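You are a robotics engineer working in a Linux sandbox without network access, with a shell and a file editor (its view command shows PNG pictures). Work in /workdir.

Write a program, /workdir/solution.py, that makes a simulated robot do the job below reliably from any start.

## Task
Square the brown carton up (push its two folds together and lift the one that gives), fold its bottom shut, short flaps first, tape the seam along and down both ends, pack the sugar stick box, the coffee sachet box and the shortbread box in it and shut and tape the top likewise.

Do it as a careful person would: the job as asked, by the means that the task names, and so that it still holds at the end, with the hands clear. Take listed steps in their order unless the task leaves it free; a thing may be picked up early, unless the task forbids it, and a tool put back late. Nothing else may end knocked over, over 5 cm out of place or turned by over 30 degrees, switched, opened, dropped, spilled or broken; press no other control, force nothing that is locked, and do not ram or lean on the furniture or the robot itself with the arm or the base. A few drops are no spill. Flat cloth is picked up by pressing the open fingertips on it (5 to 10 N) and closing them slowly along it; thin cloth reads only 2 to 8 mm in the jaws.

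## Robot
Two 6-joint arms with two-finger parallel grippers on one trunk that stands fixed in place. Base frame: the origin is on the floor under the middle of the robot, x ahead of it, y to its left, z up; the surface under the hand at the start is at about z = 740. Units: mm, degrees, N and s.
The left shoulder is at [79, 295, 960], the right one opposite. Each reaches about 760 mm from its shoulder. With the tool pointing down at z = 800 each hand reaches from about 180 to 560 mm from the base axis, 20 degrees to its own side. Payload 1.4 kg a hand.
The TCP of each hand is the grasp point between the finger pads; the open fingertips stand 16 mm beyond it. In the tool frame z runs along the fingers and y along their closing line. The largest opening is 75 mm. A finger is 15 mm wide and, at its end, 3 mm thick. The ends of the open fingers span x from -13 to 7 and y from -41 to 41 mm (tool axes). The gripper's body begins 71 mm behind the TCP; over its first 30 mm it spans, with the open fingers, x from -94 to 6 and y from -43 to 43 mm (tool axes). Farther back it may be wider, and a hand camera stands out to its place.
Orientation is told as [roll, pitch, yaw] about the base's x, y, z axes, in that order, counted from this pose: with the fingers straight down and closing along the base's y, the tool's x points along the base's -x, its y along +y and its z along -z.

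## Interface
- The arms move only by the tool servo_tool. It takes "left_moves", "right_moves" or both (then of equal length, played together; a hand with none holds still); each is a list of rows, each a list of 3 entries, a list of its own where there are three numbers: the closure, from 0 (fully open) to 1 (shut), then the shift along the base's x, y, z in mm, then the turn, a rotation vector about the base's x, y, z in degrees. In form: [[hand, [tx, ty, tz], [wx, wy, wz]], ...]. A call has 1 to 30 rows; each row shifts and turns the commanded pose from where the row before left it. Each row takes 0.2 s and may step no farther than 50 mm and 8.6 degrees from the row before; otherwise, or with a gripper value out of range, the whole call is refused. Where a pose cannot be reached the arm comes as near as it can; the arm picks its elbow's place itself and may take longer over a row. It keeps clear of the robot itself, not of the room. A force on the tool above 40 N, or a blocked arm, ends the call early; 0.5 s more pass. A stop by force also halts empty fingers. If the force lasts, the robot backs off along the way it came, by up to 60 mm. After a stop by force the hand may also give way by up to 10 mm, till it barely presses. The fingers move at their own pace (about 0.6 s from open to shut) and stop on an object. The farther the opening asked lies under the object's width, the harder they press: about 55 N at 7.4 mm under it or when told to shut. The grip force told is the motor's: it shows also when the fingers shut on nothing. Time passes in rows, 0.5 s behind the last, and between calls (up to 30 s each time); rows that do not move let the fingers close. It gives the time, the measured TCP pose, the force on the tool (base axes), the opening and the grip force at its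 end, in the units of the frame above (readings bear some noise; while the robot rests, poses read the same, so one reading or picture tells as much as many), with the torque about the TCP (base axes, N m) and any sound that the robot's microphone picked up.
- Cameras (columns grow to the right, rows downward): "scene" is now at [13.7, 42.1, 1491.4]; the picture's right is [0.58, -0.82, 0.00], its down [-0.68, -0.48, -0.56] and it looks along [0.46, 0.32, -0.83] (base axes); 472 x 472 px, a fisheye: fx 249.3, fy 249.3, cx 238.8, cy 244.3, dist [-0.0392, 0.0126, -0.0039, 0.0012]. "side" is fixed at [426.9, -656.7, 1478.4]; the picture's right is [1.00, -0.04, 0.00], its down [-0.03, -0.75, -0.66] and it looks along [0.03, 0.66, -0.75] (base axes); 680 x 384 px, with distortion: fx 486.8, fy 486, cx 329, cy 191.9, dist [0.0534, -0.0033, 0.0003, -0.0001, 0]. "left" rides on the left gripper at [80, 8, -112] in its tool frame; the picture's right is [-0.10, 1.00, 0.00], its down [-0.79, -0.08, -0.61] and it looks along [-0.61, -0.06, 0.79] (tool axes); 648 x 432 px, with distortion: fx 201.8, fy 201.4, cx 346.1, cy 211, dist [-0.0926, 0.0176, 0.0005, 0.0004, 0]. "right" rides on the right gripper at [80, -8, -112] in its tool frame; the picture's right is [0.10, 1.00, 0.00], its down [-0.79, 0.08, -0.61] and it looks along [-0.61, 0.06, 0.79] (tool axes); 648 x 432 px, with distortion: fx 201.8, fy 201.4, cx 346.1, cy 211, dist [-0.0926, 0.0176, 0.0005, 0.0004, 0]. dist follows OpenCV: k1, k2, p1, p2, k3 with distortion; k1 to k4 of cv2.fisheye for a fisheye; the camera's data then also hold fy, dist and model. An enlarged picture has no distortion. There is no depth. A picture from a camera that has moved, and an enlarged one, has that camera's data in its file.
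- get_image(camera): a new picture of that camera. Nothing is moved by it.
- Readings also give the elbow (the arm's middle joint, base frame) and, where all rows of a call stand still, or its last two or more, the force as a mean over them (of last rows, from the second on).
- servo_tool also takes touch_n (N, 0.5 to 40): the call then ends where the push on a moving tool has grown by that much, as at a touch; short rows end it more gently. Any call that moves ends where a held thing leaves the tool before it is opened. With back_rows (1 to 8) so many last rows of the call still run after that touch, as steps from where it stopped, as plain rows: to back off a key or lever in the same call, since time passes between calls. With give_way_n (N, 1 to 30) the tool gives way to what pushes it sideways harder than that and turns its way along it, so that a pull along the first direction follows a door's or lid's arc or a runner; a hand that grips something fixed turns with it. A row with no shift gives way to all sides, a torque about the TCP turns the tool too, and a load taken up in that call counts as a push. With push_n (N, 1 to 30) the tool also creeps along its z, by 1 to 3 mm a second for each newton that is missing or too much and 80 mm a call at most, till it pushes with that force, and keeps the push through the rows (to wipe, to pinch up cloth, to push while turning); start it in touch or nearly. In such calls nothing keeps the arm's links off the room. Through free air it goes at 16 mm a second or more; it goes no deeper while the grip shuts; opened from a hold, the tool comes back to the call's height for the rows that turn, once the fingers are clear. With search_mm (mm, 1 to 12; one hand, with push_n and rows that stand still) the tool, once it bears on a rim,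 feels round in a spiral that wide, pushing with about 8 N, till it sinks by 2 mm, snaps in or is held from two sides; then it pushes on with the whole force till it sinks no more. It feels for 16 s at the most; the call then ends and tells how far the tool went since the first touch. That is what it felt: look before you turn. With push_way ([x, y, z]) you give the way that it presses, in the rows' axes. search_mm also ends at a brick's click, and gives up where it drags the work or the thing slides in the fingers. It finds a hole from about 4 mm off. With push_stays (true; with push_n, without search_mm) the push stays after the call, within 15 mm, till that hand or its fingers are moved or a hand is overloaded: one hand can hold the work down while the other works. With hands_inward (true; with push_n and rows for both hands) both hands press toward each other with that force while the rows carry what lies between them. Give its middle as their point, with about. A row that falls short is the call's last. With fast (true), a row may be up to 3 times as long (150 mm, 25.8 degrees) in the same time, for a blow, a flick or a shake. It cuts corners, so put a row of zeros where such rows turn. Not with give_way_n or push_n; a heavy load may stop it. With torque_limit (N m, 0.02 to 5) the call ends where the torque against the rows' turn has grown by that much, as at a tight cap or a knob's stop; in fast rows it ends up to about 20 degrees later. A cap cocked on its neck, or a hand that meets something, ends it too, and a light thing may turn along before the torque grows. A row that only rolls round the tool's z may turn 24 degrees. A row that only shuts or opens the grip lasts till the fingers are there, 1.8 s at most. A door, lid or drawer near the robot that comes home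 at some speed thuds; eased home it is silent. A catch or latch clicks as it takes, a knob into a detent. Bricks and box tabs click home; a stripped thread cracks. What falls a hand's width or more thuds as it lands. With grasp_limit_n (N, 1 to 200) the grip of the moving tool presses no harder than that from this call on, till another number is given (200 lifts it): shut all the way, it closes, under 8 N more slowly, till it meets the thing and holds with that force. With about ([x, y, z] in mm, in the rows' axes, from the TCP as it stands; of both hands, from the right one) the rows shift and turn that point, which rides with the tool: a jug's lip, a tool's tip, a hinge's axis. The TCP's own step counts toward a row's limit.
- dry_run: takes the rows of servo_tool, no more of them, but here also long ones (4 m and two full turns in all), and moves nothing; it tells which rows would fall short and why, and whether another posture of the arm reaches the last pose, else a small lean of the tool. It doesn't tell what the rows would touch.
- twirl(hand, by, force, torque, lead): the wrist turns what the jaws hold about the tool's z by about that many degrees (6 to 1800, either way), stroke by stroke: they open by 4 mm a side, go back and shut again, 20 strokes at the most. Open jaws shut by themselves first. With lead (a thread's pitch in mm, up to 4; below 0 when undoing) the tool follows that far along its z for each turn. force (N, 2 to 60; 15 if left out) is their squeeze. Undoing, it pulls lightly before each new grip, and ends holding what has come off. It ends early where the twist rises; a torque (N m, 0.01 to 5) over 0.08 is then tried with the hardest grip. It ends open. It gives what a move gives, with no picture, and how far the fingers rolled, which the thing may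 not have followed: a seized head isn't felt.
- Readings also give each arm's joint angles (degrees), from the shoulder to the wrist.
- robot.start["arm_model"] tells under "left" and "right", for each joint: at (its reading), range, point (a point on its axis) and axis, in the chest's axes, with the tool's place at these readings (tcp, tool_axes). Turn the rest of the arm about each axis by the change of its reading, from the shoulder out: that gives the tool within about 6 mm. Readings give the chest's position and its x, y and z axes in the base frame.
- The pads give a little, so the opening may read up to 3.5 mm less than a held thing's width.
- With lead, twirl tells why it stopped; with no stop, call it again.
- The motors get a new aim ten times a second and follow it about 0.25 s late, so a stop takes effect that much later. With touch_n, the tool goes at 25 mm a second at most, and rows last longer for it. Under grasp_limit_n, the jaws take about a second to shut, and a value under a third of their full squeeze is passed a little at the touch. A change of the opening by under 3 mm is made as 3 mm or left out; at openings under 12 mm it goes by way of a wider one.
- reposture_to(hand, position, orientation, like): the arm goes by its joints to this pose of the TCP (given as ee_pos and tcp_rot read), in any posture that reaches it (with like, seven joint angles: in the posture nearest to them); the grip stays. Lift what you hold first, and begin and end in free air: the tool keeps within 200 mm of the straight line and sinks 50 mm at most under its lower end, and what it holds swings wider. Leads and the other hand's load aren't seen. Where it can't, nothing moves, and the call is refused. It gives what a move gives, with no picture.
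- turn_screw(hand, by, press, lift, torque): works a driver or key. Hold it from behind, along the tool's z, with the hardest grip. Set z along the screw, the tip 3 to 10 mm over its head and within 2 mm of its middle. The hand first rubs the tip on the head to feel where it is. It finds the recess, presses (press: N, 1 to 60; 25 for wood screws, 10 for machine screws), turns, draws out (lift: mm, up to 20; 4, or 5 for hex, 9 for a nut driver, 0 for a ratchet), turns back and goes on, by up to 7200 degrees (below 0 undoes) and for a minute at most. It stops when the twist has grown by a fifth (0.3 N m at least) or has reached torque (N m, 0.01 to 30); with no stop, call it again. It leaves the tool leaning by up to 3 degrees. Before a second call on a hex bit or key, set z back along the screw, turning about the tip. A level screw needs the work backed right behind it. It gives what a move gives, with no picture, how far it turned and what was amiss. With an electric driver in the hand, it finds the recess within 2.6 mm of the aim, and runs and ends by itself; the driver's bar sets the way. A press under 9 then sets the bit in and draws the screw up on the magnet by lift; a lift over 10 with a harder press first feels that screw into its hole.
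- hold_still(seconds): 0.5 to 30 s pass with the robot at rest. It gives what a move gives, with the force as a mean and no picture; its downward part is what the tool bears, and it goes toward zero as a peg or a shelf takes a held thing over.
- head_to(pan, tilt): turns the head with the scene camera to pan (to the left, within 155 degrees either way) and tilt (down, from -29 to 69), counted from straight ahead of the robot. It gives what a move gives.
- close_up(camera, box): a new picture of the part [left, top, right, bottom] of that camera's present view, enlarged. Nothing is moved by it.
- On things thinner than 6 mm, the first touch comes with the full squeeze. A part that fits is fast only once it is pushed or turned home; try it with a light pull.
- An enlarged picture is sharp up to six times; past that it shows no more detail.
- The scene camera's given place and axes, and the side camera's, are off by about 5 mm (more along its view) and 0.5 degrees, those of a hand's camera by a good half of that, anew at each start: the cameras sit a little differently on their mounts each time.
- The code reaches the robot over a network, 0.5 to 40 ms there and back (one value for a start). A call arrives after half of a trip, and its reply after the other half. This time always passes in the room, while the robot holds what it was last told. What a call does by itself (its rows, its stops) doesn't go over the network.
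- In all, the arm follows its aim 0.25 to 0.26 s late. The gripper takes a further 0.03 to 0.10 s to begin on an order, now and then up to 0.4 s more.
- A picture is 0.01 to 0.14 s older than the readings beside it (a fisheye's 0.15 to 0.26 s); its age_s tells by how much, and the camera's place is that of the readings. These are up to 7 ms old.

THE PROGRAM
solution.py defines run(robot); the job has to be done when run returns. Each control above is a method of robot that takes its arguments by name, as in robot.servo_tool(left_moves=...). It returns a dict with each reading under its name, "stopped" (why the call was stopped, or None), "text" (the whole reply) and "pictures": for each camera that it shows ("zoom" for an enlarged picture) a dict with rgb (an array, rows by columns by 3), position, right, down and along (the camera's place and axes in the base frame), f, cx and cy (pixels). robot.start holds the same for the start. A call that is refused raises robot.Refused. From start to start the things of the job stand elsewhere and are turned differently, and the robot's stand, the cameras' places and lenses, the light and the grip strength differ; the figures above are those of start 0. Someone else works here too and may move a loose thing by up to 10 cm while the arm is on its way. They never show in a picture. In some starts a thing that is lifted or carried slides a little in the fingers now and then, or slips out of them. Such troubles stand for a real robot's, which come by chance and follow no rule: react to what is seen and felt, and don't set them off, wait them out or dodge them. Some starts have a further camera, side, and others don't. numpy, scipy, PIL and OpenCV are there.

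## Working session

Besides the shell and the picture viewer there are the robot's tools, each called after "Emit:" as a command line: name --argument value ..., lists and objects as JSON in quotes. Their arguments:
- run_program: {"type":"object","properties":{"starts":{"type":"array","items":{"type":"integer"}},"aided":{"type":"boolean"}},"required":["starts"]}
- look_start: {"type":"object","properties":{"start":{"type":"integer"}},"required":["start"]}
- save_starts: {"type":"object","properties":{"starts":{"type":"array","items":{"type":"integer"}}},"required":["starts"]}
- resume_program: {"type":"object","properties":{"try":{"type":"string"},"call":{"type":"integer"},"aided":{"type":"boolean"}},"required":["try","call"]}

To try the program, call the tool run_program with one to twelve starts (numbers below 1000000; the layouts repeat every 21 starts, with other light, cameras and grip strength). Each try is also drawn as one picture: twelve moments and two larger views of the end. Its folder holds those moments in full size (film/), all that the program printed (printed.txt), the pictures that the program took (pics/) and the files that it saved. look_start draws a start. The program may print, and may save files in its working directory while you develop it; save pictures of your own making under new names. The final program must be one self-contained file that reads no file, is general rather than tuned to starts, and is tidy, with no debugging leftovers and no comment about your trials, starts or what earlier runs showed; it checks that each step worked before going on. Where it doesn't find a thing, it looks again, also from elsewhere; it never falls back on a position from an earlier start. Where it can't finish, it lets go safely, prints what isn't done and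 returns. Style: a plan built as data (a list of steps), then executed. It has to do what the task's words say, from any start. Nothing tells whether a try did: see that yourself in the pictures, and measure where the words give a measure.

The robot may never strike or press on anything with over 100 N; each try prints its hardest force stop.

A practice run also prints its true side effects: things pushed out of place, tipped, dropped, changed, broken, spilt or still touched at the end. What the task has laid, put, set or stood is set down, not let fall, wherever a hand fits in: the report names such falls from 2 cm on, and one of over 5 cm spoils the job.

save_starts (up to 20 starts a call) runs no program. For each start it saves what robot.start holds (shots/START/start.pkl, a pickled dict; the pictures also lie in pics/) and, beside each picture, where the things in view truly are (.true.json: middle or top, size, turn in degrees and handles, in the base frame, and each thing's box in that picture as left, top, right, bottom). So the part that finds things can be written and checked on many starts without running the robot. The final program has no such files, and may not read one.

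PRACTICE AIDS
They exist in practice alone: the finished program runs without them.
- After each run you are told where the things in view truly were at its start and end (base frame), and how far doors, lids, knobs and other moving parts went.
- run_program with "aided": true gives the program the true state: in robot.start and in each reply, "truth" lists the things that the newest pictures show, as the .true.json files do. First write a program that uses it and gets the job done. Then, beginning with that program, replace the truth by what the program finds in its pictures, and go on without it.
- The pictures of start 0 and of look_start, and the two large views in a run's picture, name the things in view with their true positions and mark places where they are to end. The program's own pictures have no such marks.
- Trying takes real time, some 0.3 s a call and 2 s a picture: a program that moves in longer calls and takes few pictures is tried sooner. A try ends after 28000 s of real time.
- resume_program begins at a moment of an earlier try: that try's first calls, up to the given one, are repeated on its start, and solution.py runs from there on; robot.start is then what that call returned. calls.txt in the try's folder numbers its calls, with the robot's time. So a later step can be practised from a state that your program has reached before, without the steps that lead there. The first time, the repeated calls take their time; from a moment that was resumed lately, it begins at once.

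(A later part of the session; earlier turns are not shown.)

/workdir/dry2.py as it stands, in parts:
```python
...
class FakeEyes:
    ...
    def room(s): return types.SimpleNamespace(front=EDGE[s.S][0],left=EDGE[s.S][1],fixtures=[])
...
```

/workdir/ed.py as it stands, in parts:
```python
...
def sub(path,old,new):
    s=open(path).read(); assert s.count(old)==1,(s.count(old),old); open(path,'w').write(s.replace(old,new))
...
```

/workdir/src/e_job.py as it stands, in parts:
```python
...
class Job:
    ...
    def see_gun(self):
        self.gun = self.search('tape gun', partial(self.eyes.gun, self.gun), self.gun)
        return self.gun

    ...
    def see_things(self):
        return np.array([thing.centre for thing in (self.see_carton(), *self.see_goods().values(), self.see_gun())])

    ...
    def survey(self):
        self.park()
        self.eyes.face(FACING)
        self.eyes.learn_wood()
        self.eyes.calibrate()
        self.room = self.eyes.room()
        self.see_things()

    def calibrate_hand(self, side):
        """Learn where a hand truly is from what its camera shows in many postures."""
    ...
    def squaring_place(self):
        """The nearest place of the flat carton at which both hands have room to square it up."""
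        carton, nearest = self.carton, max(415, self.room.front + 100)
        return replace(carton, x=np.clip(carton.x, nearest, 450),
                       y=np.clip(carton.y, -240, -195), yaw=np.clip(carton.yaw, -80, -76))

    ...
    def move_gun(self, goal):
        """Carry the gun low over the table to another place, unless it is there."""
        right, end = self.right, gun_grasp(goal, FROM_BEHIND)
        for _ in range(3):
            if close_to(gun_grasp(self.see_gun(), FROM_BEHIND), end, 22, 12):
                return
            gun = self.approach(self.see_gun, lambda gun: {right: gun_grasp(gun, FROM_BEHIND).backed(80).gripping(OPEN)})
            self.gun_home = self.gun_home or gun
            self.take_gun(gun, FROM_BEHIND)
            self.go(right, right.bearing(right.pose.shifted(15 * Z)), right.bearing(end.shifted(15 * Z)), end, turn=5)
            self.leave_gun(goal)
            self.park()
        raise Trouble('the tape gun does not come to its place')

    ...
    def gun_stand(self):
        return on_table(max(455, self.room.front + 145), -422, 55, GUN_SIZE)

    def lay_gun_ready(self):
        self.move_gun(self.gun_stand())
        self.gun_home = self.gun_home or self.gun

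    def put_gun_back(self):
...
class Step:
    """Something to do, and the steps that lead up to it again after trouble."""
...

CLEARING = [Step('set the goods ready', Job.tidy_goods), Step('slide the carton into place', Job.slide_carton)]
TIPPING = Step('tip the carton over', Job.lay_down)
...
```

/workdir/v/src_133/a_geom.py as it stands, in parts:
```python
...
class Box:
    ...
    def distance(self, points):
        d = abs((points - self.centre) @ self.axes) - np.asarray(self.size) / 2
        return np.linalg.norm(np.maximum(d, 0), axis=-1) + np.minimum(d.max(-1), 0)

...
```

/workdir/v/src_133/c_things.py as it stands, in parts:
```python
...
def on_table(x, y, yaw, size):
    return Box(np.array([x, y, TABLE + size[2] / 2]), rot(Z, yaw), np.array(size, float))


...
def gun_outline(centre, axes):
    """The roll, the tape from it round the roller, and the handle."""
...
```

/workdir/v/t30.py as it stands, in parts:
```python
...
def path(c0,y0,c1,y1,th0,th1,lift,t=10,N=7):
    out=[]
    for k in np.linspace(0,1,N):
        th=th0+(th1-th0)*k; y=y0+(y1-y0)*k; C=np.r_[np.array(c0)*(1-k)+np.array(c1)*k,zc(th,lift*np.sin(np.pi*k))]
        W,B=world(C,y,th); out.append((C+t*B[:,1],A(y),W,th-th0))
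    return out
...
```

```bash
cd /workdir; cat src/b_arms.py src/c_things.py; sed -n 130,288p src/a_geom.py
```

```text
# ---------------------------------------------------------------- the arms

JOINT_STOPS = np.array([[-148, -88, 14, -88, 2, -118.0], [173, 118, 175, 88, 178, 118]])
# an elbow that is nearly straight sways, so the last of its range is left unused
JOINT_LOW, JOINT_HIGH = JOINT_STOPS[0] + [0, 0, 17, 0, 0, 0], JOINT_STOPS[1]
JOINT_STIFFNESS = np.array([80, 80, 80, 15, 12, 10.0])
UPPER_ARM, FOREARM, WRIST_LINK = 264.0, np.array([245.0, 0.0, 60.0]), 74.0
WRIST_TO_TCP = np.array([44.0, 0.0, 166.3])
FLANGE = np.array([[0, 0, 1.0], [0, 1, 0], [-1, 0, 0]])
SHELF = Box(np.array([0, 0, 835.0]), np.eye(3), np.array([310, 1000, 44]))
TABLE_TOP = Box(np.array([700, 0, TABLE - 50]), np.eye(3), np.array([1040, 3000, 100]))


def likeness(q, others):
    """How alike the errors of an arm are at some joint angles and at others."""
    return np.exp(-.5 * (((q - others) / [45, 65, 65, 50, 80, 130]) ** 2).sum(-1))


class Arm:
    """Kinematics, errors, softness and bulk of one arm, and what it was last told."""

    def __init__(self, side):
        self.side, self.sign = side, -1 if side == 'left' else 1
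        self.base = np.array([60, -300.0 * self.sign, 960])
        self.pose = self.aim = None
        self.adrift = False
        self.offsets, self.postures, self.bumps = np.zeros(6), np.zeros((1, 6)), np.zeros((1, 6))
        self.unload()

    def unload(self):
        self.load, self.weight, self.mass_centre = np.zeros((0, 4)), 0.0, np.zeros(3)

    def chain(self, q):
        """The TCP's place and axes as they are read, and each joint's place and axis."""
        R = rot(Z, self.sign * q[0])
        places, axes = [self.base, self.base + R @ [20, 0, 0]], [self.sign * Z] + [R[:, 1]] * 3
        for angle, link in ((q[1], UPPER_ARM * Z), (q[2] - 90, FOREARM), (q[3], WRIST_LINK * X)):
            R = R @ rot(Y, angle)
            places.append(places[-1] + R @ link)
        axes.append(-self.sign * R[:, 2])
        R = R @ rot(Z, -self.sign * (q[4] - 90))
        axes.append(self.sign * R[:, 0])
        R = R @ rot(X, self.sign * q[5]) @ FLANGE
        return places[-1] + R @ WRIST_TO_TCP, R, np.array(places + places[-1:]), np.array(axes)

    def jacobian(self, q):
        """The TCP's shift and turn for a degree of each joint."""
        p, _, places, axes = self.chain(q)
        return np.c_[np.radians(np.cross(axes, p - places)), axes].T

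    def learn(self, postures, errors, spreads):
        """Model the hand's errors, measured at some postures, as offsets of the joints and a smooth rest."""
        self.postures, rest = np.array(postures), np.repeat([25, .8], 3)
        J = np.concatenate([self.jacobian(q) for q in postures])
        spread = 3 * J @ J.T + np.kron(likeness(self.postures[:, None], self.postures), np.diag(rest)) + block_diag(*spreads)
        weights = np.linalg.solve(spread, np.ravel(errors))
        self.offsets, self.bumps = 3 * J.T @ weights, weights.reshape(-1, 6) * rest

    def error(self, q):
        """The shift and turn from where the hand is read to where it truly is."""
        return self.jacobian(q) @ self.offsets + likeness(q, self.postures) @ self.bumps

    def pose_at(self, q, grip):
        return Pose(*self.chain(q)[:2], grip).moved(self.error(q))

    def joints(self, pose):
        """Joint angles that truly give a pose."""
        q = self.inverse(pose)
        for _ in range(2):
            q = self.inverse(pose.moved(-self.error(q)))
        return q

    def inverse(self, pose):
        """Joint angles at which a pose is read; beyond reach, the elbow's angle falls below its range."""
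        wrist = pose.p - pose.R @ WRIST_TO_TCP - self.base
        swing = heading(wrist)
        M = rot(Z, -swing) @ pose.R @ FLANGE.T
        pitch = wrapped(np.degrees(np.arctan2(-M[2, 0], M[0, 0])) - 60) + 60
        c, s = cos_sin(pitch)
        out, up = np.hypot(*wrist[:2]) - 20 - WRIST_LINK * c, wrist[2] + WRIST_LINK * s
        fore, span = np.linalg.norm(FOREARM), np.hypot(out, up)
        bend = np.arccos(np.clip((span ** 2 - UPPER_ARM ** 2 - fore ** 2) / (2 * UPPER_ARM * fore), -1, 1))
        lift = np.degrees(np.arctan2(out, up) - np.arctan2(fore * np.sin(bend), UPPER_ARM + fore * np.cos(bend)))
        elbow = np.degrees(bend + np.arctan2(FOREARM[2], FOREARM[0])) - max(0.0, span - UPPER_ARM - fore)
        return np.array([self.sign * swing, lift, elbow, pitch + 90 - lift - elbow,
                         90 - self.sign * np.degrees(np.arcsin(np.clip(M[1, 0], -1, 1))),
                         self.sign * np.degrees(np.arctan2(-M[1, 2], M[1, 1]))])

    def margin(self, pose):
        """Degrees left to the nearest joint limit."""
        q = self.joints(pose)
        return np.minimum(q - JOINT_LOW, JOINT_HIGH - q).min()

    def nearest(self, pose):
        """Joint angles within their ranges that give a pose, or nearly."""
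        def miss(q):
            near = self.pose_at(q, pose.grip)
            return np.r_[near.p - pose.p + (near.R - pose.R) @ TIP, 1.5 * turn_between(pose.R, near.R)]

        q = self.joints(pose)
        if (q > JOINT_LOW + 3).all() and (q < JOINT_HIGH - 3).all():
            return q
        fit = least_squares(miss, np.clip(q, JOINT_LOW + 4, JOINT_HIGH - 4), bounds=(JOINT_LOW + 3, JOINT_HIGH - 3), max_nfev=20)
        if np.linalg.norm(fit.fun) > 25:
            raise Trouble(f'the {self.side} hand cannot reach {pose.p.round()}')
        return fit.x

    def command(self, pose):
        """The aim beyond a pose that makes the soft joints exert the pose's wrench there."""
        q = self.nearest(pose)
        torque = np.r_[np.degrees(pose.wrench[:3]) / 1000, pose.wrench[3:]] @ self.jacobian(q)
        q = np.clip(q + np.degrees(torque / JOINT_STIFFNESS), *JOINT_STOPS + [[1], [-1]])
        return Pose(*self.chain(q)[:2], pose.grip)

    def firmly(self, pose, force, at=TIP, stretch=88.0):
        """A pose that exerts a force, or as much of it as the arm can without counting as blocked."""
        give = np.linalg.norm(self.command(pose.pushing(force / 2, at)).p - self.command(pose).p) * 2
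        return pose.pushing(force * stretch / max(give, stretch), at)

    def bearing(self, pose):
        return pose.pushing(self.weight * Z, self.mass_centre)

    def eased(self, pose, spot=np.zeros(3), spare=8.0):
        """The pose, tilted outward about a spot of the hand as far as it takes to reach it."""
        axis = np.cross(pose.p - self.base, Z)
        options = [placed(pose.p + pose.R @ spot, rot(axis, tilt) @ pose.R, spot, pose.grip) for tilt in range(0, 60, 2)]
        return next((option for option in options if self.margin(option) > spare), pose)

    def balls(self, q, grip):
        """Balls (x, y, z, radius) that cover the hand, its load and the arm."""
        pose, places = self.pose_at(q, grip), self.chain(q)[2]
        half = JAWS * (1 - grip) / 2
        finger = [(0, 1, 9, 8), (-8, 3, -8, 13), (-4, 4, -33, 12), (-35, 6, -33, 19), (-4, 4, -58, 12),
                  (-45, 5, -58, 21), (-80, 3, -60, 13)]
        hand = [(x, side * (half + y), z, r) for x, y, z, r in finger for side in (-1, 1)]
        hand += [(x, y, -86, 20) for x in (-78, -44, -10) for y in (-27, 0, 27)]
        hand += [(-44, 0, -130, 33), (88, -8 * self.sign, -122, 21), (35, 0, -130, 14)]
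        hand = np.r_[np.array(hand, float), self.load]
        elbow, bend, wrist = places[2:5]
        links = [(*wrist, 45), (*bend, 45)] + [(*(bend + (elbow - bend) * k), 42) for k in (.25, .5, .75, 1)]
        return np.r_[np.c_[pose.p + hand[:, :3] @ pose.R.T, hand[:, 3]], links]

    def gaps(self, path, grip, boxes, others=()):
        """How far the arm keeps, at each of some joint angles, from its base, from each box and from each group of other balls."""
        balls = np.array([self.balls(q, grip) for q in path])
        centres, radii = balls[..., :3], balls[..., 3]
        offset = centres - self.base
        column = np.hypot(np.maximum(np.hypot(offset[..., 0], offset[..., 1]) - 62, 0), np.maximum(offset[..., 2] - 30, 0))
        gaps = [column] + [box.distance(centres) for box in [SHELF, TABLE_TOP, *boxes]]
        gaps += [(np.linalg.norm(centres[:, :, None] - group[:, :3], axis=-1) - group[:, 3]).min(-1) - 25 for group in others]
        return (np.array(gaps) - radii).min(-1).T


def joint_line(start, end, step=4.0):
    return np.linspace(start, end, int(abs((end - start) * [2, 2, 1.5, 1, 1, .7]).max() / step) + 2)


def find_route(start, end, clear):
    """Joint angles from start to end, by a few random detours if the direct way is not clear."""
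    if clear(start, end):
        return [start, end]
    random = np.random.default_rng(0)
    trees = [[[start]], [[end]]]
    for attempt in range(600):
        grown, other = trees[attempt % 2], trees[1 - attempt % 2]
        branch = grown[random.integers(len(grown)) if attempt % 4 > 1 else 0]
        aim = other[0][0] if random.random() < .5 else branch[-1]
        via = branch[-1] + (aim - branch[-1]) * random.random() + random.normal(size=6) * random.uniform(4, 25)
        via = np.clip(via, JOINT_LOW + 8, JOINT_HIGH - 8)
        if not clear(branch[-1], via):
            continue
        grown.append(branch + [via])
        for meeting in sorted(other, key=lambda b: np.linalg.norm(b[-1] - via))[:2]:
            if clear(via, meeting[-1]):
                route = (grown[-1] + meeting[::-1])[::1 if attempt % 2 == 0 else -1]
                for i in range(len(route) - 2, 0, -1):
                    if clear(route[i - 1], route[i + 1]):
                        del route[i]
                return route
    return None


class Body:
    """Moves the two arms and keeps the latest readings."""

    def __init__(self, robot):
        self.robot, self.reading, self.sounds = robot, robot.start, ''
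        self.left, self.right = self.arms = Arm('left'), Arm('right')
        for arm in self.arms:
            self.resync(arm, 1 - self.opening(arm) / JAWS)

    def call(self, name, **arguments):
        try:
            reply = getattr(self.robot, name)(**arguments)
        except self.robot.Refused as refusal:
            raise Trouble(f'{name} was refused ({refusal})') from None
        if 'left_ee_pos' in reply:
            self.reading = reply
        self.sounds += ''.join(line for line in reply['text'].split('\n') if 'heard' in line)
        return reply

    def opening(self, arm):
        return self.reading[arm.side + '_grip_width']

    def read(self, arm):
        R = Rotation.from_euler('xyz', self.reading[arm.side + '_tcp_rot'], degrees=True).as_matrix() @ DOWN
        return Pose(np.array(self.reading[arm.side + '_ee_pos'], float), R, 1 - self.opening(arm) / JAWS)

    def measured(self, arm):
        hand = self.read(arm)
        return hand.moved(arm.error(arm.inverse(hand)))

    def balls(self):
        return np.concatenate([arm.balls(arm.inverse(self.read(arm)), self.read(arm).grip) for arm in self.arms])

    def resync(self, arm, grip):
        grip = float(np.clip(grip, 0, 1))
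        arm.pose, arm.aim, arm.adrift = self.measured(arm).gripping(grip), self.read(arm).gripping(grip), True

    def stay(self, name, **arguments):
        """Make a call that is to leave both hands where they are, and bring them back if it is stopped."""
        poses = {arm: [arm.pose] for arm in self.arms}
        if self.call(name, **arguments)['stopped']:
            for arm in self.arms:
                self.resync(arm, arm.aim.grip)
            self.move(poses)

    def wait(self, seconds):
        self.stay('hold_still', seconds=seconds)

    def anchor(self, arm):
        """Tell a hand its aim outright: rows only add to it, and after a stop it is known but roughly."""
        arm.adrift = False
        with suppress(Trouble):
            self.stay('reposture_to', hand=arm.side, position=arm.aim.p.tolist(), like=self.reading[arm.side + '_joint angles'],
                      orientation=Rotation.from_matrix(arm.aim.R @ DOWN).as_euler('xyz', degrees=True).tolist())

    def play(self, paths, step, turn, options):
        """Play the lists of poses in paths together; gives why it ended early, if it did, and at which pose."""
        rows, aims, stage = {arm: [] for arm in paths}, {arm: [arm.aim] for arm in paths}, []
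        for i in range(max(map(len, paths.values()))):
            goals = {arm: arm.command(path[min(i, len(path) - 1)]) for arm, path in paths.items()}
            steps = {arm: (goal.p - aims[arm][-1].p, turn_between(aims[arm][-1].R, goal.R)) for arm, goal in goals.items()}
            count = int(max(max(np.linalg.norm(d) / step, np.linalg.norm(w) / turn) for d, w in steps.values())) + 1
            stage += [i] * count
            for arm, (d, w) in steps.items():
                for _ in range(count):
                    rows[arm].append([float(goals[arm].grip), (d / count).tolist(), (w / count).tolist()])
                    aims[arm].append(Pose(aims[arm][-1].p + d / count, turned(w / count) @ aims[arm][-1].R, goals[arm].grip))
        for first in range(0, len(stage), 30):
            reply = self.call('servo_tool', **{arm.side + '_moves': rows[arm][first:first + 30] for arm in paths}, **options)
            row = re.search(r'row (\d+)', reply['stopped'] or '')
            last = min(first + (int(row[1]) if row else 30), len(stage))
            for arm in paths:
                arm.aim = aims[arm][last]
            if reply['stopped'] or 'out of reach' in reply['text']:
                for arm in self.arms if reply['stopped'] else paths:
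                    self.resync(arm, arm.aim.grip)
                return reply['stopped'] or 'a pose was out of reach', stage[last - 1]
        for arm, path in paths.items():
            arm.pose = path[-1]
        return None, None

    def move(self, paths, step=20.0, turn=7.0, **options):
        """Lead arms through their lists of poses, going on once, more slowly, after a stop.

        A stop relaxes both arms, so an idle one has to take up its push again."""
        idle = {arm: [arm.pose] for arm in self.arms if arm not in paths and arm.pose.wrench.any()}
        for pace in (step, step * .6):
            reason, stage = self.play(paths, pace, turn, options)
            if not reason:
                return
            if idle:
                self.play(idle, 20, 7, {})
            if 'left the tool' in reason:
                raise Slipped('the held thing has left the fingers')
            paths = {arm: path[min(stage + ('reach' in reason), len(path) - 1):] for arm, path in paths.items()}
        raise Trouble(reason)

    def go(self, arm, *path, **options):
        self.move({arm: path}, **options)

    def route(self, arm, goal, boxes):
        """Poses that take an arm to a goal clear of the boxes and of the other arm."""
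        other = self.arms[arm is self.left]
        others = [other.balls(q, other.aim.grip) for q in (other.inverse(other.aim), other.nearest(other.pose))]
        others.append(np.array([[*other.base + height * Z, 70] for height in (-50, 30)]))
        start, end, grip = arm.nearest(arm.pose), arm.nearest(goal), min(arm.pose.grip, goal.grip)
        at_ends = arm.gaps([start, end], grip, boxes, others)

        def clear(room, a, b):
            line = joint_line(a, b)
            need = (at_ends - 2 + abs(line[:, None] - [start, end]).max(-1, keepdims=True) / 2).min(1)
            return (arm.gaps(line, grip, boxes, others) > np.minimum(need, room)).all()

        corners = find_route(start, end, partial(clear, 22)) or find_route(start, end, partial(clear, 10))
        if corners is None:
            raise Trouble(f'no clear way for the {arm.side} hand')
        poses = [arm.pose_at(q, goal.grip) for a, b in zip(corners, corners[1:]) for q in joint_line(a, b, 7)[1:]]
        return [arm.bearing(pose) for pose in poses[:-1] + [goal]]

    def travel(self, arm, goal, boxes):
        self.go(arm, *self.route(arm, goal, boxes), step=35, turn=8.4)
        if arm.adrift:
            self.anchor(arm)


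# ---------------------------------------------------------------- the goods and the tape gun

GOODS = {'sugar stick box': (125, 52, 36), 'coffee sachet box': (115, 54, 40), 'shortbread box': (135, 50, 34)}
GOODS_WEIGHT = 2.2
GUN_SIZE = np.array([307, 125, 58.0])
GUN_GRIP, GUN_ROLL, GUN_ROLLER, GUN_MASS = np.array([[-45, -19, 0], [37, 9.5, 0], [141.5, -50.5, 0], [30, 0, -3]])
GUN_WEIGHT, ROLLER_RADIUS = 4.0, 12.0
GUN_BALLS = np.array([(37 + 26 * c, 9.5 + 26 * s, 0, 32) for c, s in map(cos_sin, range(0, 360, 60))]
                     + [(u, -19, 0, 17) for u in (-138, -108, -78)] + [(130, -40, 0, 28), (100, -30, 0, 30)])
FROM_BEHIND = rot(Y, -40) @ DOWN
FROM_AHEAD = rot(Y, -15) @ pointing(-Z, X)


def on_table(x, y, yaw, size):
    return Box(np.array([x, y, TABLE + size[2] / 2]), rot(Z, yaw), np.array(size, float))


def place_of(box):
    return [*box.centre[:2], heading(box.axes[:, 0])]


def gun_outline(centre, axes):
    """The roll, the tape from it round the roller, and the handle."""
    def drum(u, v, radius):
        return np.array([[u + radius * c, v + radius * s, w] for c, s in map(cos_sin, range(0, 360, 18)) for w in (-24, 28)])

    handle = Box(np.array([-88, -19, 0]), np.eye(3), np.array([130, 20, 28]))
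    return [centre + part @ axes.T for part in (drum(*GUN_ROLL[:2], 53), np.r_[drum(*GUN_ROLLER[:2], 12), drum(48, -42, 1)], handle.points())]


def gun_grasp(gun, hold):
    return Pose(gun.centre + gun.axes @ GUN_GRIP, gun.axes @ hold)


def in_hand(points, hold):
    """Points of the gun in the axes of the hand that holds it."""
    return (points - GUN_GRIP) @ hold


def hanging(draw, lean):
    """The gun's axes, roller down, with its handle leaning toward the way it is drawn."""
    c, s = cos_sin(lean)
    u, v = -Z * c - draw * s, Z * s - draw * c
    return np.c_[u, v, np.cross(u, v)]
    def n(self):
        return self.axes[:, 1]

    @property
    def t(self):
        return self.axes[:, 2]

    @property
    def foot(self):
        """How far the carton reaches from its middle toward its other end."""
        return LONG_HINGE + (BOARD / 2 if self.floored else FLAP)

    @cached_property
    def centre(self):
        c, s = cos_sin(self.tip)
        half = WIDTH / 2 * cos_sin(self.corner)[1] + BOARD
        return np.array([self.x, self.y, TABLE + self.foot * abs(c) + half * abs(s)])

    def standing_at(self, point):
        return replace(self, x=point[0], y=point[1])

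    def between(self, other, share):
        """This carton, some share of the way to the place of another."""
        return replace(self, **{key: getattr(self, key) * (1 - share) + getattr(other, key) * share for key in ('x', 'y', 'yaw', 'tip')})

    def near(self, other, distance, angle):
        return np.hypot(self.x - other.x, self.y - other.y) < distance and abs(self.yaw - other.yaw) < angle

    def at(self, u=0.0, n=0.0, t=0.0):
        return self.centre + self.axes @ [u, n, t]

    def on_top(self, u=0.0, n=0.0, above=0.0):
        return self.at(u, n, LONG_HINGE + BOARD / 2 + above)

    def tumbled(self):
        """The other ways in which the carton may have come to rest."""
        if self.flaps['back'] == 90 and not self.floored:
            return [Carton(self.x, self.y, self.yaw, 90, floored=True)]
        if self.corner < 30 or any(self.flaps.values()):
            return []
        bottom_up = Carton(self.x, self.y, self.yaw, flaps=dict.fromkeys(SIDES, 90.0))
        return [replace(self, tip=90 - self.tip)] + [bottom_up] * (self.floored and self.tip == 90)

    def flap(self, side, end=1):
        a, n, t = self.axes.T
        c, s = cos_sin(self.corner)
        across, sign = a * c + n * s, 1 if side in ('right', 'back') else -1
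        if side in ('left', 'right'):
            hinge, inward = sign * LENGTH / 2 * a + end * SHORT_HINGE * t, sign * (n * c - a * s)
        else:
            hinge, inward = sign * WIDTH / 2 * across + end * LONG_HINGE * t, -sign * n
        return Flap(self.centre + hinge - inward * BOARD / 2, end * t, inward)

    def tape(self):
        """The corners of the strips of tape that the head camera can see."""
        def strip(start, end):
            return np.array([self.at(u, n, t) for u, t in (start, end) for n in (-24, 24)])

        wall, top = -LENGTH / 2 - BOARD, LONG_HINGE + BOARD / 2
        strips = [strip((wall, -top), (wall, 60 - top))] * self.floored
        return strips + [strip((wall, top), (wall, top - 60)), strip((wall, top), (-wall, top))] * (self.flaps['back'] == 90)

    def panels(self):
        boxes = []
        for side in SIDES:
            span, half = (WIDTH, SHORT_HINGE) if side in ('left', 'right') else (LENGTH, LONG_HINGE)
            top = self.flap(side)
            hinge = np.cross(top.up, top.inward)
            parts = [(top, 0, -2 * half, span), (top, self.flaps[side], FLAP, span - 6),
                     (self.flap(side, -1), 90 * self.floored, FLAP, span - 6)]
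            for flap, angle, reach, breadth in parts:
                along, out = flap.along(angle), flap.outward(angle)
                boxes.append(Box(flap.hinge + along * reach / 2, np.array([hinge, along, out]).T,
                                 np.array([breadth, abs(reach), BOARD])))
        return boxes


# ---------------------------------------------------------------- the hands

DOWN = np.diag([-1.0, 1.0, -1.0])
TIP = np.array([0.0, 0.0, 16.0])
OPEN, PARTED, HALF, SHUT = 0.0, 0.33, 0.5, 1.0
JAWS = 75.0


@dataclass
class Pose:
    """Where a hand is to be, how far shut, and the force and torque it is to exert there."""
    p: np.ndarray
    R: np.ndarray
    grip: float = SHUT
    wrench: np.ndarray = field(default_factory=lambda: np.zeros(6))

    def shifted(self, by):
        return replace(self, p=self.p + by)

    def moved(self, twist):
        return replace(self, p=self.p + twist[:3], R=turned(twist[3:]) @ self.R)

    def backed(self, by):
        return self.shifted(-by * self.R[:, 2])

    def gripping(self, grip):
        return replace(self, grip=grip)

    def pushing(self, force, at=TIP):
        return replace(self, wrench=self.wrench + np.r_[force, np.cross(self.R @ at / 1000, force)])

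    def relaxed(self):
        return replace(self, wrench=np.zeros(6))


def pointing(z, x):
    z = unit(z)
    x = unit(x - z * (x @ z))
    return np.c_[x, np.cross(z, x), z]


def tilted(direction, tilt, roll=0.0):
    """Fingers tilted from straight down toward a heading, then rolled about themselves."""
    return rot(Z, direction) @ rot(Y, -tilt) @ DOWN @ rot(Z, roll)


def placed(point, R, spot=TIP, grip=SHUT):
    """The pose that has a spot of the hand at a point."""
    return Pose(point - R @ spot, R, grip)


def finger_outline(lengths):
    share = (16 - np.array(lengths, float)) / 81
    return np.array([[x, y, 16 - 81 * k] for k in share for x in (-8 - 86 * k, 7 - k) for y in (-3 - 6 * k, 3 + 6 * k)])


FINGERS = finger_outline(np.linspace(16, -40, 29))
FINGERTIP = finger_outline([16, 10])


def touching(point, direction, R):
    """Shut fingertips just touching a surface at a point, coming along a direction."""
    pose = placed(point, R, np.array([0, 0, 13.0]))
    return pose.shifted(-direction * ((pose.p + FINGERTIP @ R.T - point) @ direction).max())


def pinching(flap, angle, offset, slant, radius=62):
    """Jaws astride a flap, offset along its hinge and slanted along it (a vector as long as the angle)."""
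    c, s = cos_sin(np.linalg.norm(slant))
    along, way = flap.along(angle), unit(slant)
    return Pose(flap.hinge + radius * along + offset, pointing(way * s - along * c, -way * c - along * s))


def pressing(flap, angle, radius, offset, R, force=0.0, gap=0.0, grip=SHUT):
    """Fingers on the outside of a flap; the force is that which it would take near the flap's rim."""
    along, out = flap.along(angle), flap.outward(angle)
    pose = placed(flap.hinge + radius * along + offset, R, TIP, grip)
    outline = FINGERS + np.sign(FINGERS) * Y * JAWS * (1 - grip) / 2
    points = pose.p + outline @ R.T - flap.hinge
    heights = np.where(points @ along < FLAP, points @ out, np.inf)
    first = heights.argmin()
    return pose.shifted(out * (1 + gap - heights[first])).pushing(-out * force * 72 / (points[first] @ along), outline[first])
```

```bash
cd /workdir; cat > /tmp/e1.py <<'EOF'
import sys; sys.path.insert(0,'/workdir')
from ed import *
sub(J, """        self.room = self.eyes.room()
        self.see_things()
""", """        self.room = self.eyes.room()
        self.see_things()
        self.gun_home = self.gun
""")
sub(J, """            self.gun_home = self.gun_home or gun
""", "")
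sub(J, """        self.move_gun(self.gun_stand())
        self.gun_home = self.gun_home or self.gun
""", """        self.move_gun(self.gun_stand())
""")
sub(J, """    def lay_gun_ready(self):""", """    def lay_gun_aside(self):
        \"\"\"Move the gun to the right if it lies where the carton is to be squared up.\"\"\"
        place, gun = self.squaring_place(), self.see_gun()
        space = on_table(place.x, place.y, place.yaw, (500, 290, 100))
        while space.distance(np.concatenate(gun_outline(gun.centre, gun.axes))).min() <= 0:
            gun = replace(gun, centre=gun.centre + 30 * place.a)
        self.move_gun(gun)

    def lay_gun_ready(self):""")
sub(J, """CLEARING = [Step('set the goods ready', Job.tidy_goods), Step('slide the carton into place', Job.slide_carton)]""",
"""CLEARING = [Step('set the goods ready', Job.tidy_goods), Step('lay the tape gun aside', Job.lay_gun_aside),
            Step('slide the carton into place', Job.slide_carton)]""")
EOF
python3 /tmp/e1.py; sed -n 1,130p src/a_geom.py | sed -n 55,130p; cat dry2.py | head -80; ls shots | head -50
```

```text
def toward(degrees):
    return np.array([*cos_sin(degrees), 0.0])


def wrapped(degrees, period=360):
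    return (degrees + period / 2) % period - period / 2


def lookup(x, table):
    """Interpolate the further columns of a table at x in its first column."""
    table = np.array(table, float)
    return [np.interp(x, table[:, 0], column) for column in table.T[1:]]


@cache
def lattice(count):
    return np.stack(np.meshgrid(*[np.linspace(-.5, .5, count)] * 3), -1).reshape(-1, 3)


@dataclass
class Box:
    centre: np.ndarray
    axes: np.ndarray
    size: np.ndarray

    def distance(self, points):
        d = abs((points - self.centre) @ self.axes) - np.asarray(self.size) / 2
        return np.linalg.norm(np.maximum(d, 0), axis=-1) + np.minimum(d.max(-1), 0)

    def points(self, count=2):
        return self.centre + (lattice(count) * self.size) @ self.axes.T


# ---------------------------------------------------------------- the carton

LENGTH, WIDTH, BOARD, FLAP = 240.0, 170.0, 3.5, 86.0
LONG_HINGE, SHORT_HINGE = 51.0, 47.0
SIDES = ('left', 'right', 'front', 'back')


@dataclass
class Flap:
    hinge: np.ndarray
    up: np.ndarray
    inward: np.ndarray

    def along(self, angle):
        c, s = cos_sin(angle)
        return self.up * c + self.inward * s

    def outward(self, angle):
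        c, s = cos_sin(angle)
        return self.up * s - self.inward * c


@dataclass
class Carton:
    """The carton as the robot faces it: a runs to the right, n from front to back, t to the end worked on."""
    x: float
    y: float
    yaw: float
    tip: float = 0.0
    corner: float = 90.0
    floored: bool = False
    flaps: dict = field(default_factory=lambda: dict.fromkeys(SIDES, 0.0))

    @property
    def a(self):
        return toward(self.yaw)

    @cached_property
    def axes(self):
        return rot(self.a, self.tip) @ rot(Z, self.yaw)

    @property
    def n(self):
"""offline run of the plan with a fake robot and perfect eyes"""
import sys,json,glob,types,warnings; sys.path.insert(0,'/workdir'); warnings.simplefilter('ignore')
import build,numpy as np
from scipy.spatial import cKDTree
import geo
M=types.ModuleType('sol'); sys.modules['sol']=M; exec(compile(build.source(),'sol','exec'),M.__dict__); globals().update({k:v for k,v in M.__dict__.items() if not k.startswith('__')})
np.set_printoptions(precision=1,suppress=True,linewidth=200)
EDGE=dict(enumerate([(250,735),(260,520),(200,600),(245,530),(295,440),(330,530),(240,600),(210,620),(340,470),(205,500),(265,550),(225,520),(300,520),(205,600),(340,540),(270,500),(270,500),(200,520),(230,600),(215,600),(270,460)]))
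def truth(s):
    T={}
    for f in glob.glob(f'/workdir/shots/{s}/pics/*.true.json'):
        for t in json.load(open(f))['things']: T[t['name']]=t
    return T
def flat_truth(T):
    if 'brown carton left wall' in T and 'brown carton right wall' in T:
        l,r=[np.array(T['brown carton '+k+' wall']['centre']) for k in ('left','right')]; c=(l+r)/2
        return Carton(c[0],c[1],heading(r-l),90.,2.)
    for side,u in (('front',-85),('left',-120),('right',120),('back',85)):
        for end,t in (('bottom',-92),('top',92)):
            k=f'brown carton {side} {end} flap'
            if k in T:
                yaw=wrapped(heading(T[k]['axis'])+90,180)-90; c=np.array(T[k]['centre'])-u*toward(yaw)-t*toward(yaw+90); return Carton(c[0],c[1],yaw,90.,2.)
class FakeEyes:
    S=1
    def __init__(s,body): s.T=truth(s.S)
    def room(s): return types.SimpleNamespace(front=EDGE[s.S][0],left=EDGE[s.S][1],fixtures=[])
    def carton(s,g,any):
        if g: return g
        return flat_truth(s.T)
    def goods(s,g,c,any): return {k:g[k] or on_table(*s.T[k]['centre'][:2],s.T[k]['yaw'],GOODS[k]) for k in g}
    def gun(s,g,any): return g or on_table(602,-500,18,GUN_SIZE)
    def bare_seam(s,c): return 0
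    def shows_inside(s,c,n): return n not in JOB[0].goods
    def roller(s,h,p,a,c): return p,a
    def __getattr__(s,n): return lambda *a,**k: True
RealEyes=M.Eyes; M.Eyes=FakeEyes
def gap(L,R):
    A=geo.hand('left',L.p,L.R,75*(1-L.grip)); B=geo.hand('right',R.p,R.R,75*(1-R.grip)); fat=lambda k:16 if k in('wrist','fore') else 0
    if np.linalg.norm(L.p-R.p)>520: return (99,)
    return min((round(cKDTree(P).query(Q)[0].min()-fat(k)-fat(m)),k,m) for k,P in A.items() for m,Q in B.items())
class Fake:
    class Refused(Exception): pass
    def __init__(s):
        s.t=0; s.start={'text':'','stopped':None,'pictures':{}}
        for h,p in (('left',[330,220,1000]),('right',[270,-60,960])): s.start.update({h+'_joint angles':[0]*7,h+'_ee_pos':p,h+'_tcp_rot':[0,0,0],h+'_grip_width':75})
    def servo_tool(s,**k):
        s.t+=.5+.2*max(len(k.get(h+'_moves',[])) for h in ('left','right')); return dict(s.start,text='heard: rip, snap')
    def hold_still(s,seconds): s.t+=seconds; return s.start
    def reposture_to(s,**k): return s.start
import os
LOG=[]; CHECK=True; FING='FING' in os.environ
_move=Body.move
def line():
    f=sys._getframe(2); out=[]
    while f:
        if f.f_code.co_filename=='sol' and f.f_code.co_name not in('go','move','travel'): out.append(f'{f.f_code.co_name}:{f.f_lineno}')
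        f=f.f_back
    return '<'.join(out[:2])
def move(s,paths,**k):
    job=JOB[0]; where=line(); cur={a:a.pose for a in s.arms}; aim={a:a.aim for a in s.arms}; worst={'m':(99,),'gap':(99,),'body':(99,),'err':(0,),'gun':(99,),'handle':(99,)}; hit={}
    for i in range(max(map(len,paths.values()))):
        for a,p in paths.items():
            q=p[min(i,len(p)-1)]; m=a.margin(q); worst['m']=min(worst['m'],(round(m),a.side,i,'q%d'%np.argmin(np.minimum(a.joints(q)-JOINT_LOW,JOINT_HIGH-a.joints(q)))))
            pass
            prev=aim[a]; cur[a]=q; aim[a]=a.command(q); worst['err']=max(worst['err'],(round(np.linalg.norm(aim[a].p-q.p)),a.side))
            mid=Pose((prev.p+aim[a].p)/2,turned(turn_between(prev.R,aim[a].R)/2)@prev.R)
            worst['m']=min(worst['m'],(round(a.margin(aim[a])),a.side,i,'cmd'),(round(a.margin(mid)),a.side,i,'mid'))
            worst['body']=min(worst['body'],(round(min(geo.body(a.side,x.p,x.R) for x in (q,aim[a]))),a.side))
            if CHECK and job.carton and not (s.opening(a)<6 and q.grip==1 and s.holding.get(a)):
                Hn=geo.hand(a.side,q.p,q.R,75*(1-q.grip))
                for j,b in enumerate(job.carton.panels()):
                    for nm,P in Hn.items():
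                        d=b.distance(P).min()
                        if nm[0]=='f' and nm!='fore':
                            if FING and d<2: key=f'{a.side[0]}F/{SIDES[j//3][0]}{"Wud"[j%3]}'; hit[key]=min(hit.get(key,99),round(d))
                        elif d<5: key=f'{a.side[0]}{nm}/{SIDES[j//3][0]}{"Wud"[j%3]}'; hit[key]=min(hit.get(key,99),round(d))
        if CHECK:
            worst['gap']=min(worst['gap'],gap(aim[s.left],aim[s.right]))
            if len(s.right.load):
                G=s.right.load; P=cur[s.right].p+G[:,:3]@cur[s.right].R.T; L=cur[s.left]
0
1
10
11
12
13
14
15
16
17
18
19
2
20
3
4
5
6
7
8
9
```

```bash
cd /workdir; cat src/dev_hook.py; cat build.py
```

```text
# ======== development only
import sys,pickle,warnings,types,traceback
warnings.simplefilter('ignore'); np.set_printoptions(precision=1,suppress=True,linewidth=200)
sys.path.insert(0,'/workdir')
from lib0 import project as _project
EDGE=dict(enumerate([(250,735),(260,520),(200,600),(245,530),(295,440),(330,530),(240,600),(210,620),(340,470),(205,500),(265,550),(225,520),(300,520),(205,600),(340,540),(270,500),(270,500),(200,520),(230,600),(215,600),(270,460)]))
import builtins
LOG=open('log.txt','w'); TRACK=open('track.txt','w')
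def print(*a,**k): builtins.print(*a,file=LOG,flush=True)
D=types.SimpleNamespace(n=0,T={},job=None,looks=[],states={},start=None,fails=[])
def note(reply):
    for t in reply.get('truth',[]): D.T[t['name'].replace('brown carton ','')]=dict(t,n=D.n)
def true_carton(guess=None):
    T=D.T; g=lambda k:np.array(T[k]['centre'],float)
    if not all(k in T for k in ('back wall','brown carton','back top flap','back bottom flap')): return None
    C=(g('back wall')+g('brown carton'))/2
    d=g('back wall')-g('brown carton'); t=np.array(T['back wall']['axis'],float); corner=180-T['back wall']['now']
    if 'back top flap' in T and 'back bottom flap' in T: t=unit(np.array(T['back top flap']['pivot'])-T['back bottom flap']['pivot'])
    a=np.array(T['back top flap']['axis'],float) if 'back top flap' in T else a
    a=unit(a)*np.sign(a@toward(-65)); yaw=heading(a); floored=guess.floored if guess else False
    end='top' if floored else 'bottom'; t=unit(g('back '+end+' flap') if 0 else np.array(T['back '+end+' flap']['pivot'])-g('back wall'))
    tip=np.degrees(np.arctan2(-t@np.cross(Z,a),t[2])); n=np.cross(t,a)
    if (g('back wall')-g('brown carton'))@n<0: d=-d
    if abs(corner-90)>1.5 and (d@a>0)!=(corner<90): corner=180-corner
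    flaps={}
    for k in SIDES:
        f=T.get(f'{k} {end} flap')
        if f and (k=='front' or k+' wall' in T):
            v=g(k+' wall' if k!='front' else 'brown carton')-C
            if k in('left','right'): side='right' if v@a>0 else 'left'
            else: side='back' if v@n>0 else 'front'
            flaps[side]=f['now']
    c=Carton(C[0],C[1],yaw,tip,corner,floored,dict(dict.fromkeys(SIDES,0.),**flaps)); c.z=C[2]; c.roll=np.degrees(np.arcsin(a[2])); return c
def cstr(c):
    if c is None: return '?'
    return f"({c.x:.0f},{c.y:.0f}) yaw {c.yaw:.0f}"+(f" tip {c.tip:.0f}" if abs(c.tip)>1.5 else '')+(f" roll {c.roll:.0f}" if abs(getattr(c,'roll',0))>1.5 else '')+(f" dz {c.z-c.centre[2]:.0f}" if abs(getattr(c,'z',c.centre[2])-c.centre[2])>3 else '')+(f" al {c.corner:.0f}" if abs(c.corner-90)>2.5 else '')+' '+' '.join(f'{k[0]}{v:.0f}' for k,v in c.flaps.items() if abs(v)>1.5)
def true_box(name,size):
    t=D.T[name]; return on_table(*t['centre'][:2],t['yaw'],size)
def record(kind,pic,guess):
    b=D.job.body; D.looks.append(dict(kind=kind,n=D.n,pic={k:v for k,v in pic.items() if k!='rgb'},png=cv2.imencode('.png',pic['rgb'])[1],truth={k:v for k,v in D.T.items() if v['n']==D.n},guess=plain(guess),reading={k:v for k,v in b.reading.items() if k not in('pictures','truth','text')},load=[a.load for a in b.arms],step=D.step))
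def plain(x):
    if isinstance(x,dict): return {k:plain(v) for k,v in x.items()}
    if isinstance(x,list): return [plain(v) for v in x]
    if isinstance(x,tuple): return tuple(plain(v) for v in x)
    if hasattr(x,'__dataclass_fields__'): return ('__',type(x).__name__,{k:plain(getattr(x,k)) for k in x.__dataclass_fields__})
    return x
def unplain(x):
    if isinstance(x,dict): return {k:unplain(v) for k,v in x.items()}
    if isinstance(x,list): return [unplain(v) for v in x]
    if isinstance(x,tuple) and len(x)==3 and isinstance(x[0],str) and x[0]=='__': return globals()[x[1]](**unplain(x[2]))
    if isinstance(x,tuple): return tuple(unplain(v) for v in x)
    return x
#EYES
_ch=Eyes.calibrate_hand
def ch(arm,views,hands,*things):
    pickle.dump(plain(dict(side=arm.side,pics=D.hp[-len(views):],hands=hands,things=list(things),T=dict(D.T))),open(f'cal_{arm.side}.pkl','wb')); return _ch(arm,views,hands,*things)
Eyes.calibrate_hand=staticmethod(ch); _hv=Eyes.hand_view; D.hp=[]
def hv(s,arm):
    v=_hv(s,arm); p=D.last['pictures'][arm.side]; D.hp.append(dict(pic={k:x for k,x in p.items() if k!='rgb'},png=cv2.imencode('.png',p['rgb'])[1])); return v
Eyes.hand_view=hv
def fresh(k): return D.T.get(k,{}).get('n',-9)>=D.n-1
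_look=Eyes.look
def look(s,points):
    v=_look(s,points); f=sys._getframe(1); kind=f.f_code.co_name; L=f.f_locals
    record(kind,D.last['pictures']['zoom'],[L.get(k) for k in ('point','axes','height')] if kind=='roller' else L.get('guess',L.get('guesses',L.get('carton')))); D.looks[-1].update(mount=s.mount,wood=s.wood,anywhere=L.get('anywhere')); return v
Eyes.look=look
def spy(name,report):
    f=getattr(Eyes,name)
    def g(s,*a):
        r=f(s,*a); D.looks[-1]['result']=plain(r)
        try: t='NOT SEEN' if r is None and name!='calibrate' else report(s,r,*a)
        except Exception as e: t=f'? {e!r}'
        if t: print('   see',D.n,name,t)
        return r
    setattr(Eyes,name,g)
def rep_carton(s,c,g,any):
    t=true_carton(g); moved=g and (np.hypot(c.x-g.x,c.y-g.y)>40 or c.tip!=g.tip)
    if t is None or not fresh('back wall'): return f'moved {cstr(g)} -> {cstr(c)}' if moved else ''
    e=np.array([c.x-t.x,c.y-t.y,c.yaw-t.yaw,c.corner-t.corner])
    if moved or (abs(e)>[6,6,3,8]).any() or abs(c.tip-t.tip)>20: return f'{"moved "+cstr(g)+" -> " if moved else ""}{cstr(c)} TRUE {cstr(t)}'
def berr(b,k,per): return np.r_[b.centre[:2]-D.T[k]['centre'][:2],wrapped(heading(b.axes[:,0])-D.T[k]['yaw'],per)]
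def rep_goods(s,G,g,c,any):
    return ' '.join(f'{k[:3]} {berr(b,k,180)}' for k,b in G.items() if fresh(k) and abs(berr(b,k,180)).max()>6)+' '.join(f' {k[:3]} moved {(b.centre-g[k].centre)[:2]}' for k,b in G.items() if g[k] and np.linalg.norm(b.centre-g[k].centre)>25)
def rep_gun(s,b,g,any):
    k='red tape gun'; return (f'err {berr(b,k,360)}' if fresh(k) and abs(berr(b,k,360)).max()>6 else '')+(f' moved {(b.centre-g.centre)[:2]}' if g and np.linalg.norm(b.centre-g.centre)>30 else '')
def rep_roller(s,r,hand,point,axes,h):
    A=D.job.carton.axes; out=f'seen-read {(r[0]-point)@A} turn {turn_between(axes,r[1])@A}'
    if fresh('red tape gun'): P,G=true_gun(axes); out+=f' err {(r[0]-P)@A}'
    return out
spy('carton',rep_carton); spy('goods',rep_goods); spy('gun',rep_gun); spy('roller',rep_roller); spy('calibrate',lambda s,r:f'{s.mount[:3]} {s.mount[3:].round(2).tolist()}')
spy('room',lambda s,r:f'{r.front} {r.left} {[(f.centre[:2],f.size[1]) for f in r.fixtures]}')
def true_gun(axes):
    t=D.T['red tape gun']; c=np.array(t['centre'],float); d=unit(c-np.array(t['handles'][0]))
    from scipy.optimize import least_squares
    def res(w):
        G=turned(w)@axes; v=G[:,1] if abs(G[2,1])<abs(G[2,0]) else G[:,0]
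        return np.r_[(G@unit([94,18,0])-d)*57,np.degrees(np.arccos(G[2,2]))-t['tilt'],w*[.05,.05,.5]]
    G=turned(least_squares(res,np.zeros(3)).x)@axes; return c+G@GUN_ROLLER,G
def roller_str(job):
    b=job.body; m=b.measured(b.right); spot,hold=job.gun_in_hand; c=true_carton(job.carton); out=f" rol{((m.p+m.R@spot-c.on_top())@c.axes).round()}"
    if 'look' in OPT:
        job.eyes.look(m.p+m.R@spot+lattice(2)*250); P,G=true_gun(m.R@hold.T); out+=f" true{((P-c.on_top())@c.axes).round()} turn{(turn_between(m.R@hold.T,G)@c.axes).round()}"
    if OPT.get('look')=='2' and (m.p+m.R@spot-c.on_top())@c.a>30:
        if not hasattr(D,'side'): D.side=b.call('get_image',camera='side')['pictures']['side']
        u,v=_project(D.side,c.on_top(110))[0]; b.call('close_up',camera='side',box=[int(u-57),int(v-40),int(u+57),int(v+40)])
    return out
_call=Body.call
def call(s,name,**k):
    D.n+=1; r=D.last=_call(s,name,**k); note(r)
    f=sys._getframe(1); names=[]
    while f:
        if f.f_code.co_name not in('go','move','play','run','run1','f','call','g','<module>') and f.f_code.co_filename==call.__code__.co_filename: names.append(f.f_code.co_name)
        f=f.f_back
    try: c=cstr(true_carton(D.job.carton))+('' if fresh('back wall') else '?')
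    except Exception: c='?'
    builtins.print(D.n,name[:5],'<'.join(names[:3]),'|',c,'|',*[f"{k[:3]}{np.array(D.T[k]['centre']).round().astype(int).tolist()}{D.T[k]['yaw']:.0f}{'' if fresh(k) else '?'}".replace(' ','') for k in ['red tape gun',*GOODS] if k in D.T],'|',*[f"{a.side[0]}{s.measured(a).p.round().astype(int).tolist()}{s.opening(a):.0f}".replace(' ','') for a in s.arms],*[l for l in r['text'].split('\n') if 'heard' in l or 'reach' in l],file=TRACK,flush=True)
    return r
Body.call=call
_play=Body.play
def play(s,*a):
    r=_play(s,*a)
    if r[0]: print('  stop',D.n,r[0][:110])
    return r
Body.play=play
_move=Body.move
def move(s,paths,**k):
    f=sys._getframe(1); names=[]
    while f:
        if f.f_code.co_name not in('go','move','travel','run','<module>') and f.f_code.co_filename==move.__code__.co_filename: names.append(f'{f.f_code.co_name}:{f.f_lineno}')
        f=f.f_back
    s.sounds0=len(s.sounds)
    try: _move(s,paths,**k)
    except Trouble as e: print('  !!',D.n,names[:2],str(e)[:60]); raise
    if any(n.split(':')[0] in OPT.get('v','').split(',') for n in names) and 'park' not in str(names):
        print('  ',D.n,names[0].split(':')[0][:9],cstr(true_carton(D.job.carton)),*[f'e{a.side[0]}{(s.measured(a).p-a.pose.p).round()}' for a in paths],s.sounds[s.sounds0:].replace('heard:',''),roller_str(D.job) if 'tape_seam' in str(names) and s.right in paths else '',tip_str(D.job,list(paths)[0]) if 'push_flap' in names[0] else '')
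Body.move=move
def tip_str(job,arm):
    c=true_carton(job.carton); side='front' if 'long' in D.step else 'back' if 'hold' in D.step else arm.side; f=c.flap(side); m=job.body.measured(arm); P=m.p+m.R@TIP-f.hinge; an=c.flaps[side]
    return f"tip r{P@f.along(an):.0f} h{P@f.outward(an):.0f} n{P@c.n:.0f}"
def post_mortem(job):
    b=job.body; P=job.carton.centre if job.carton else [450,-100,800]
    for cam,h in (('scene',90),('side',150)):
        try:
            u,v=_project(b.call('get_image',camera=cam)['pictures'][cam],P)[0]; b.call('close_up',camera=cam,box=[int(max(u-h,0)),int(max(v-h*.8,0)),int(u+h),int(min(v+h*.8,384))])
        except Exception as e: print('no',cam)
real_run=run
def run(robot):
    try: run1(robot)
    finally:
        try: robot.close_up(camera='scene',box=[226,440,246,460])
        except Exception: pass
        pickle.dump(D.looks,open('looks.pkl','wb')); LOG.close(); L=open('log.txt').read().split('\n')
        builtins.print(len(D.fails),'troubles |',*[l[:50] for l in L if l][-1:],'| stops',sum(l.startswith('  stop') for l in L))
def run1(robot):
    note(robot.start); job=D.job=Job(robot); first=0; D.n=0; D.step=''
    if 'resume' in OPT:
        import glob,re
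        tr,n=[(d.split('/')[-2],n) for d in glob.glob(f'/workdir/runs/{OPT["resume"]}*/calls.txt') for n,t in re.findall(r'^(\d+) ([\d.]+) s',open(d).read(),re.M) if abs(float(t)-robot.start['time_s'])<.16 and int(n) in pickle.load(open(d.replace('calls.txt','states.pkl'),'rb'))][0]; print('resumed',tr,n)
        S=pickle.load(open(f'/workdir/runs/{tr}/states.pkl','rb')); D.states={k:v for k,v in S.items() if k<=int(n)}; st=unplain(S[int(n)]); D.n=int(n); first=st['next']; D.T=dict(st['T'],**D.T)
        job.__dict__.update(st['job']); job.eyes.__dict__.update(st['eyes'])
        for a,x in zip(job.body.arms,st['arms']): a.__dict__.update(x)
    class Stop(Exception): pass
    count=[0]
    def wrap(st,i):
        act=st.action
        def f(job):
            D.step=name=st.name
            if i>=int(OPT.get('upto',99)) or count[0]>=int(OPT.get('steps',999)): raise Stop
            count[0]+=1
            try: act(job)
            except Trouble as trouble:
                print(f'FAILED {name}: {trouble} |',D.n,cstr(true_carton(job.carton))); D.fails.append(name); post_mortem(job)
                if OPT.get('retry')=='0': raise Stop
                raise
            c=true_carton(job.carton); extra=''
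            if name.startswith('pack') and c: t=D.T[name[9:]]; extra=f"{(np.array(t['centre'])-c.centre)@c.axes} yaw {wrapped(t['yaw']-c.yaw,180):.0f} tilt {t['tilt']}"
            print(f'{i} #{D.n} t={job.body.reading["time_s"]:.0f} {name}:',cstr(c),extra,job.body.sounds.replace('heard:','').replace(', ',' ').replace('rip','r').replace(' r','r') if 'tape_seam' not in OPT.get('v','') else ''); job.body.sounds=''
            D.states[D.n]=plain(dict(next=i+1,T=dict(D.T),job={k:v for k,v in job.__dict__.items() if k not in('body','left','right','go','move','eyes')},eyes={k:v for k,v in job.eyes.__dict__.items() if k!='body'},arms=[dict(a.__dict__) for a in job.body.arms]))
            pickle.dump(D.states,open('states.pkl','wb'))
        st.action=f
    for i,st in enumerate(PLAN): wrap(st,i)
    for i,st in {id(l):(i-1,l) for i,st in enumerate(PLAN) for l in st.lead_up if l not in PLAN}.values(): wrap(st,i)
    del PLAN[:first]; globals()['Job']=type('J',(),{'__new__':lambda c,r:job})
    try: real_run(robot)
    except Stop: pass
    except Exception: traceback.print_exc(file=LOG)
    if 'steps' in OPT: post_mortem(job)
import sys
parts=['a_geom','b_arms','c_things','d_eyes','e_job']
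def source(extra=()):
    import os
    return ''.join(open(f'/workdir/src/{p}.py').read() for p in parts+list(extra) if os.path.exists(f'/workdir/src/{p}.py'))
if __name__=='__main__':
    # build.py final | build.py dev [k=v ...]
    if sys.argv[1]=='final': s=source(['f_run'])
    else: s=source(['f_run'])+'\n\nOPT='+repr(dict(a.split('=',1) for a in sys.argv[2:]))+'\n'+open('/workdir/src/dev_hook.py').read()
    open('/workdir/solution.py','w').write(s)
    for a in sys.argv[2:]:
        if a.startswith('exp='): open('/workdir/solution.py','a').write('\n'+open(a[4:]).read())
```

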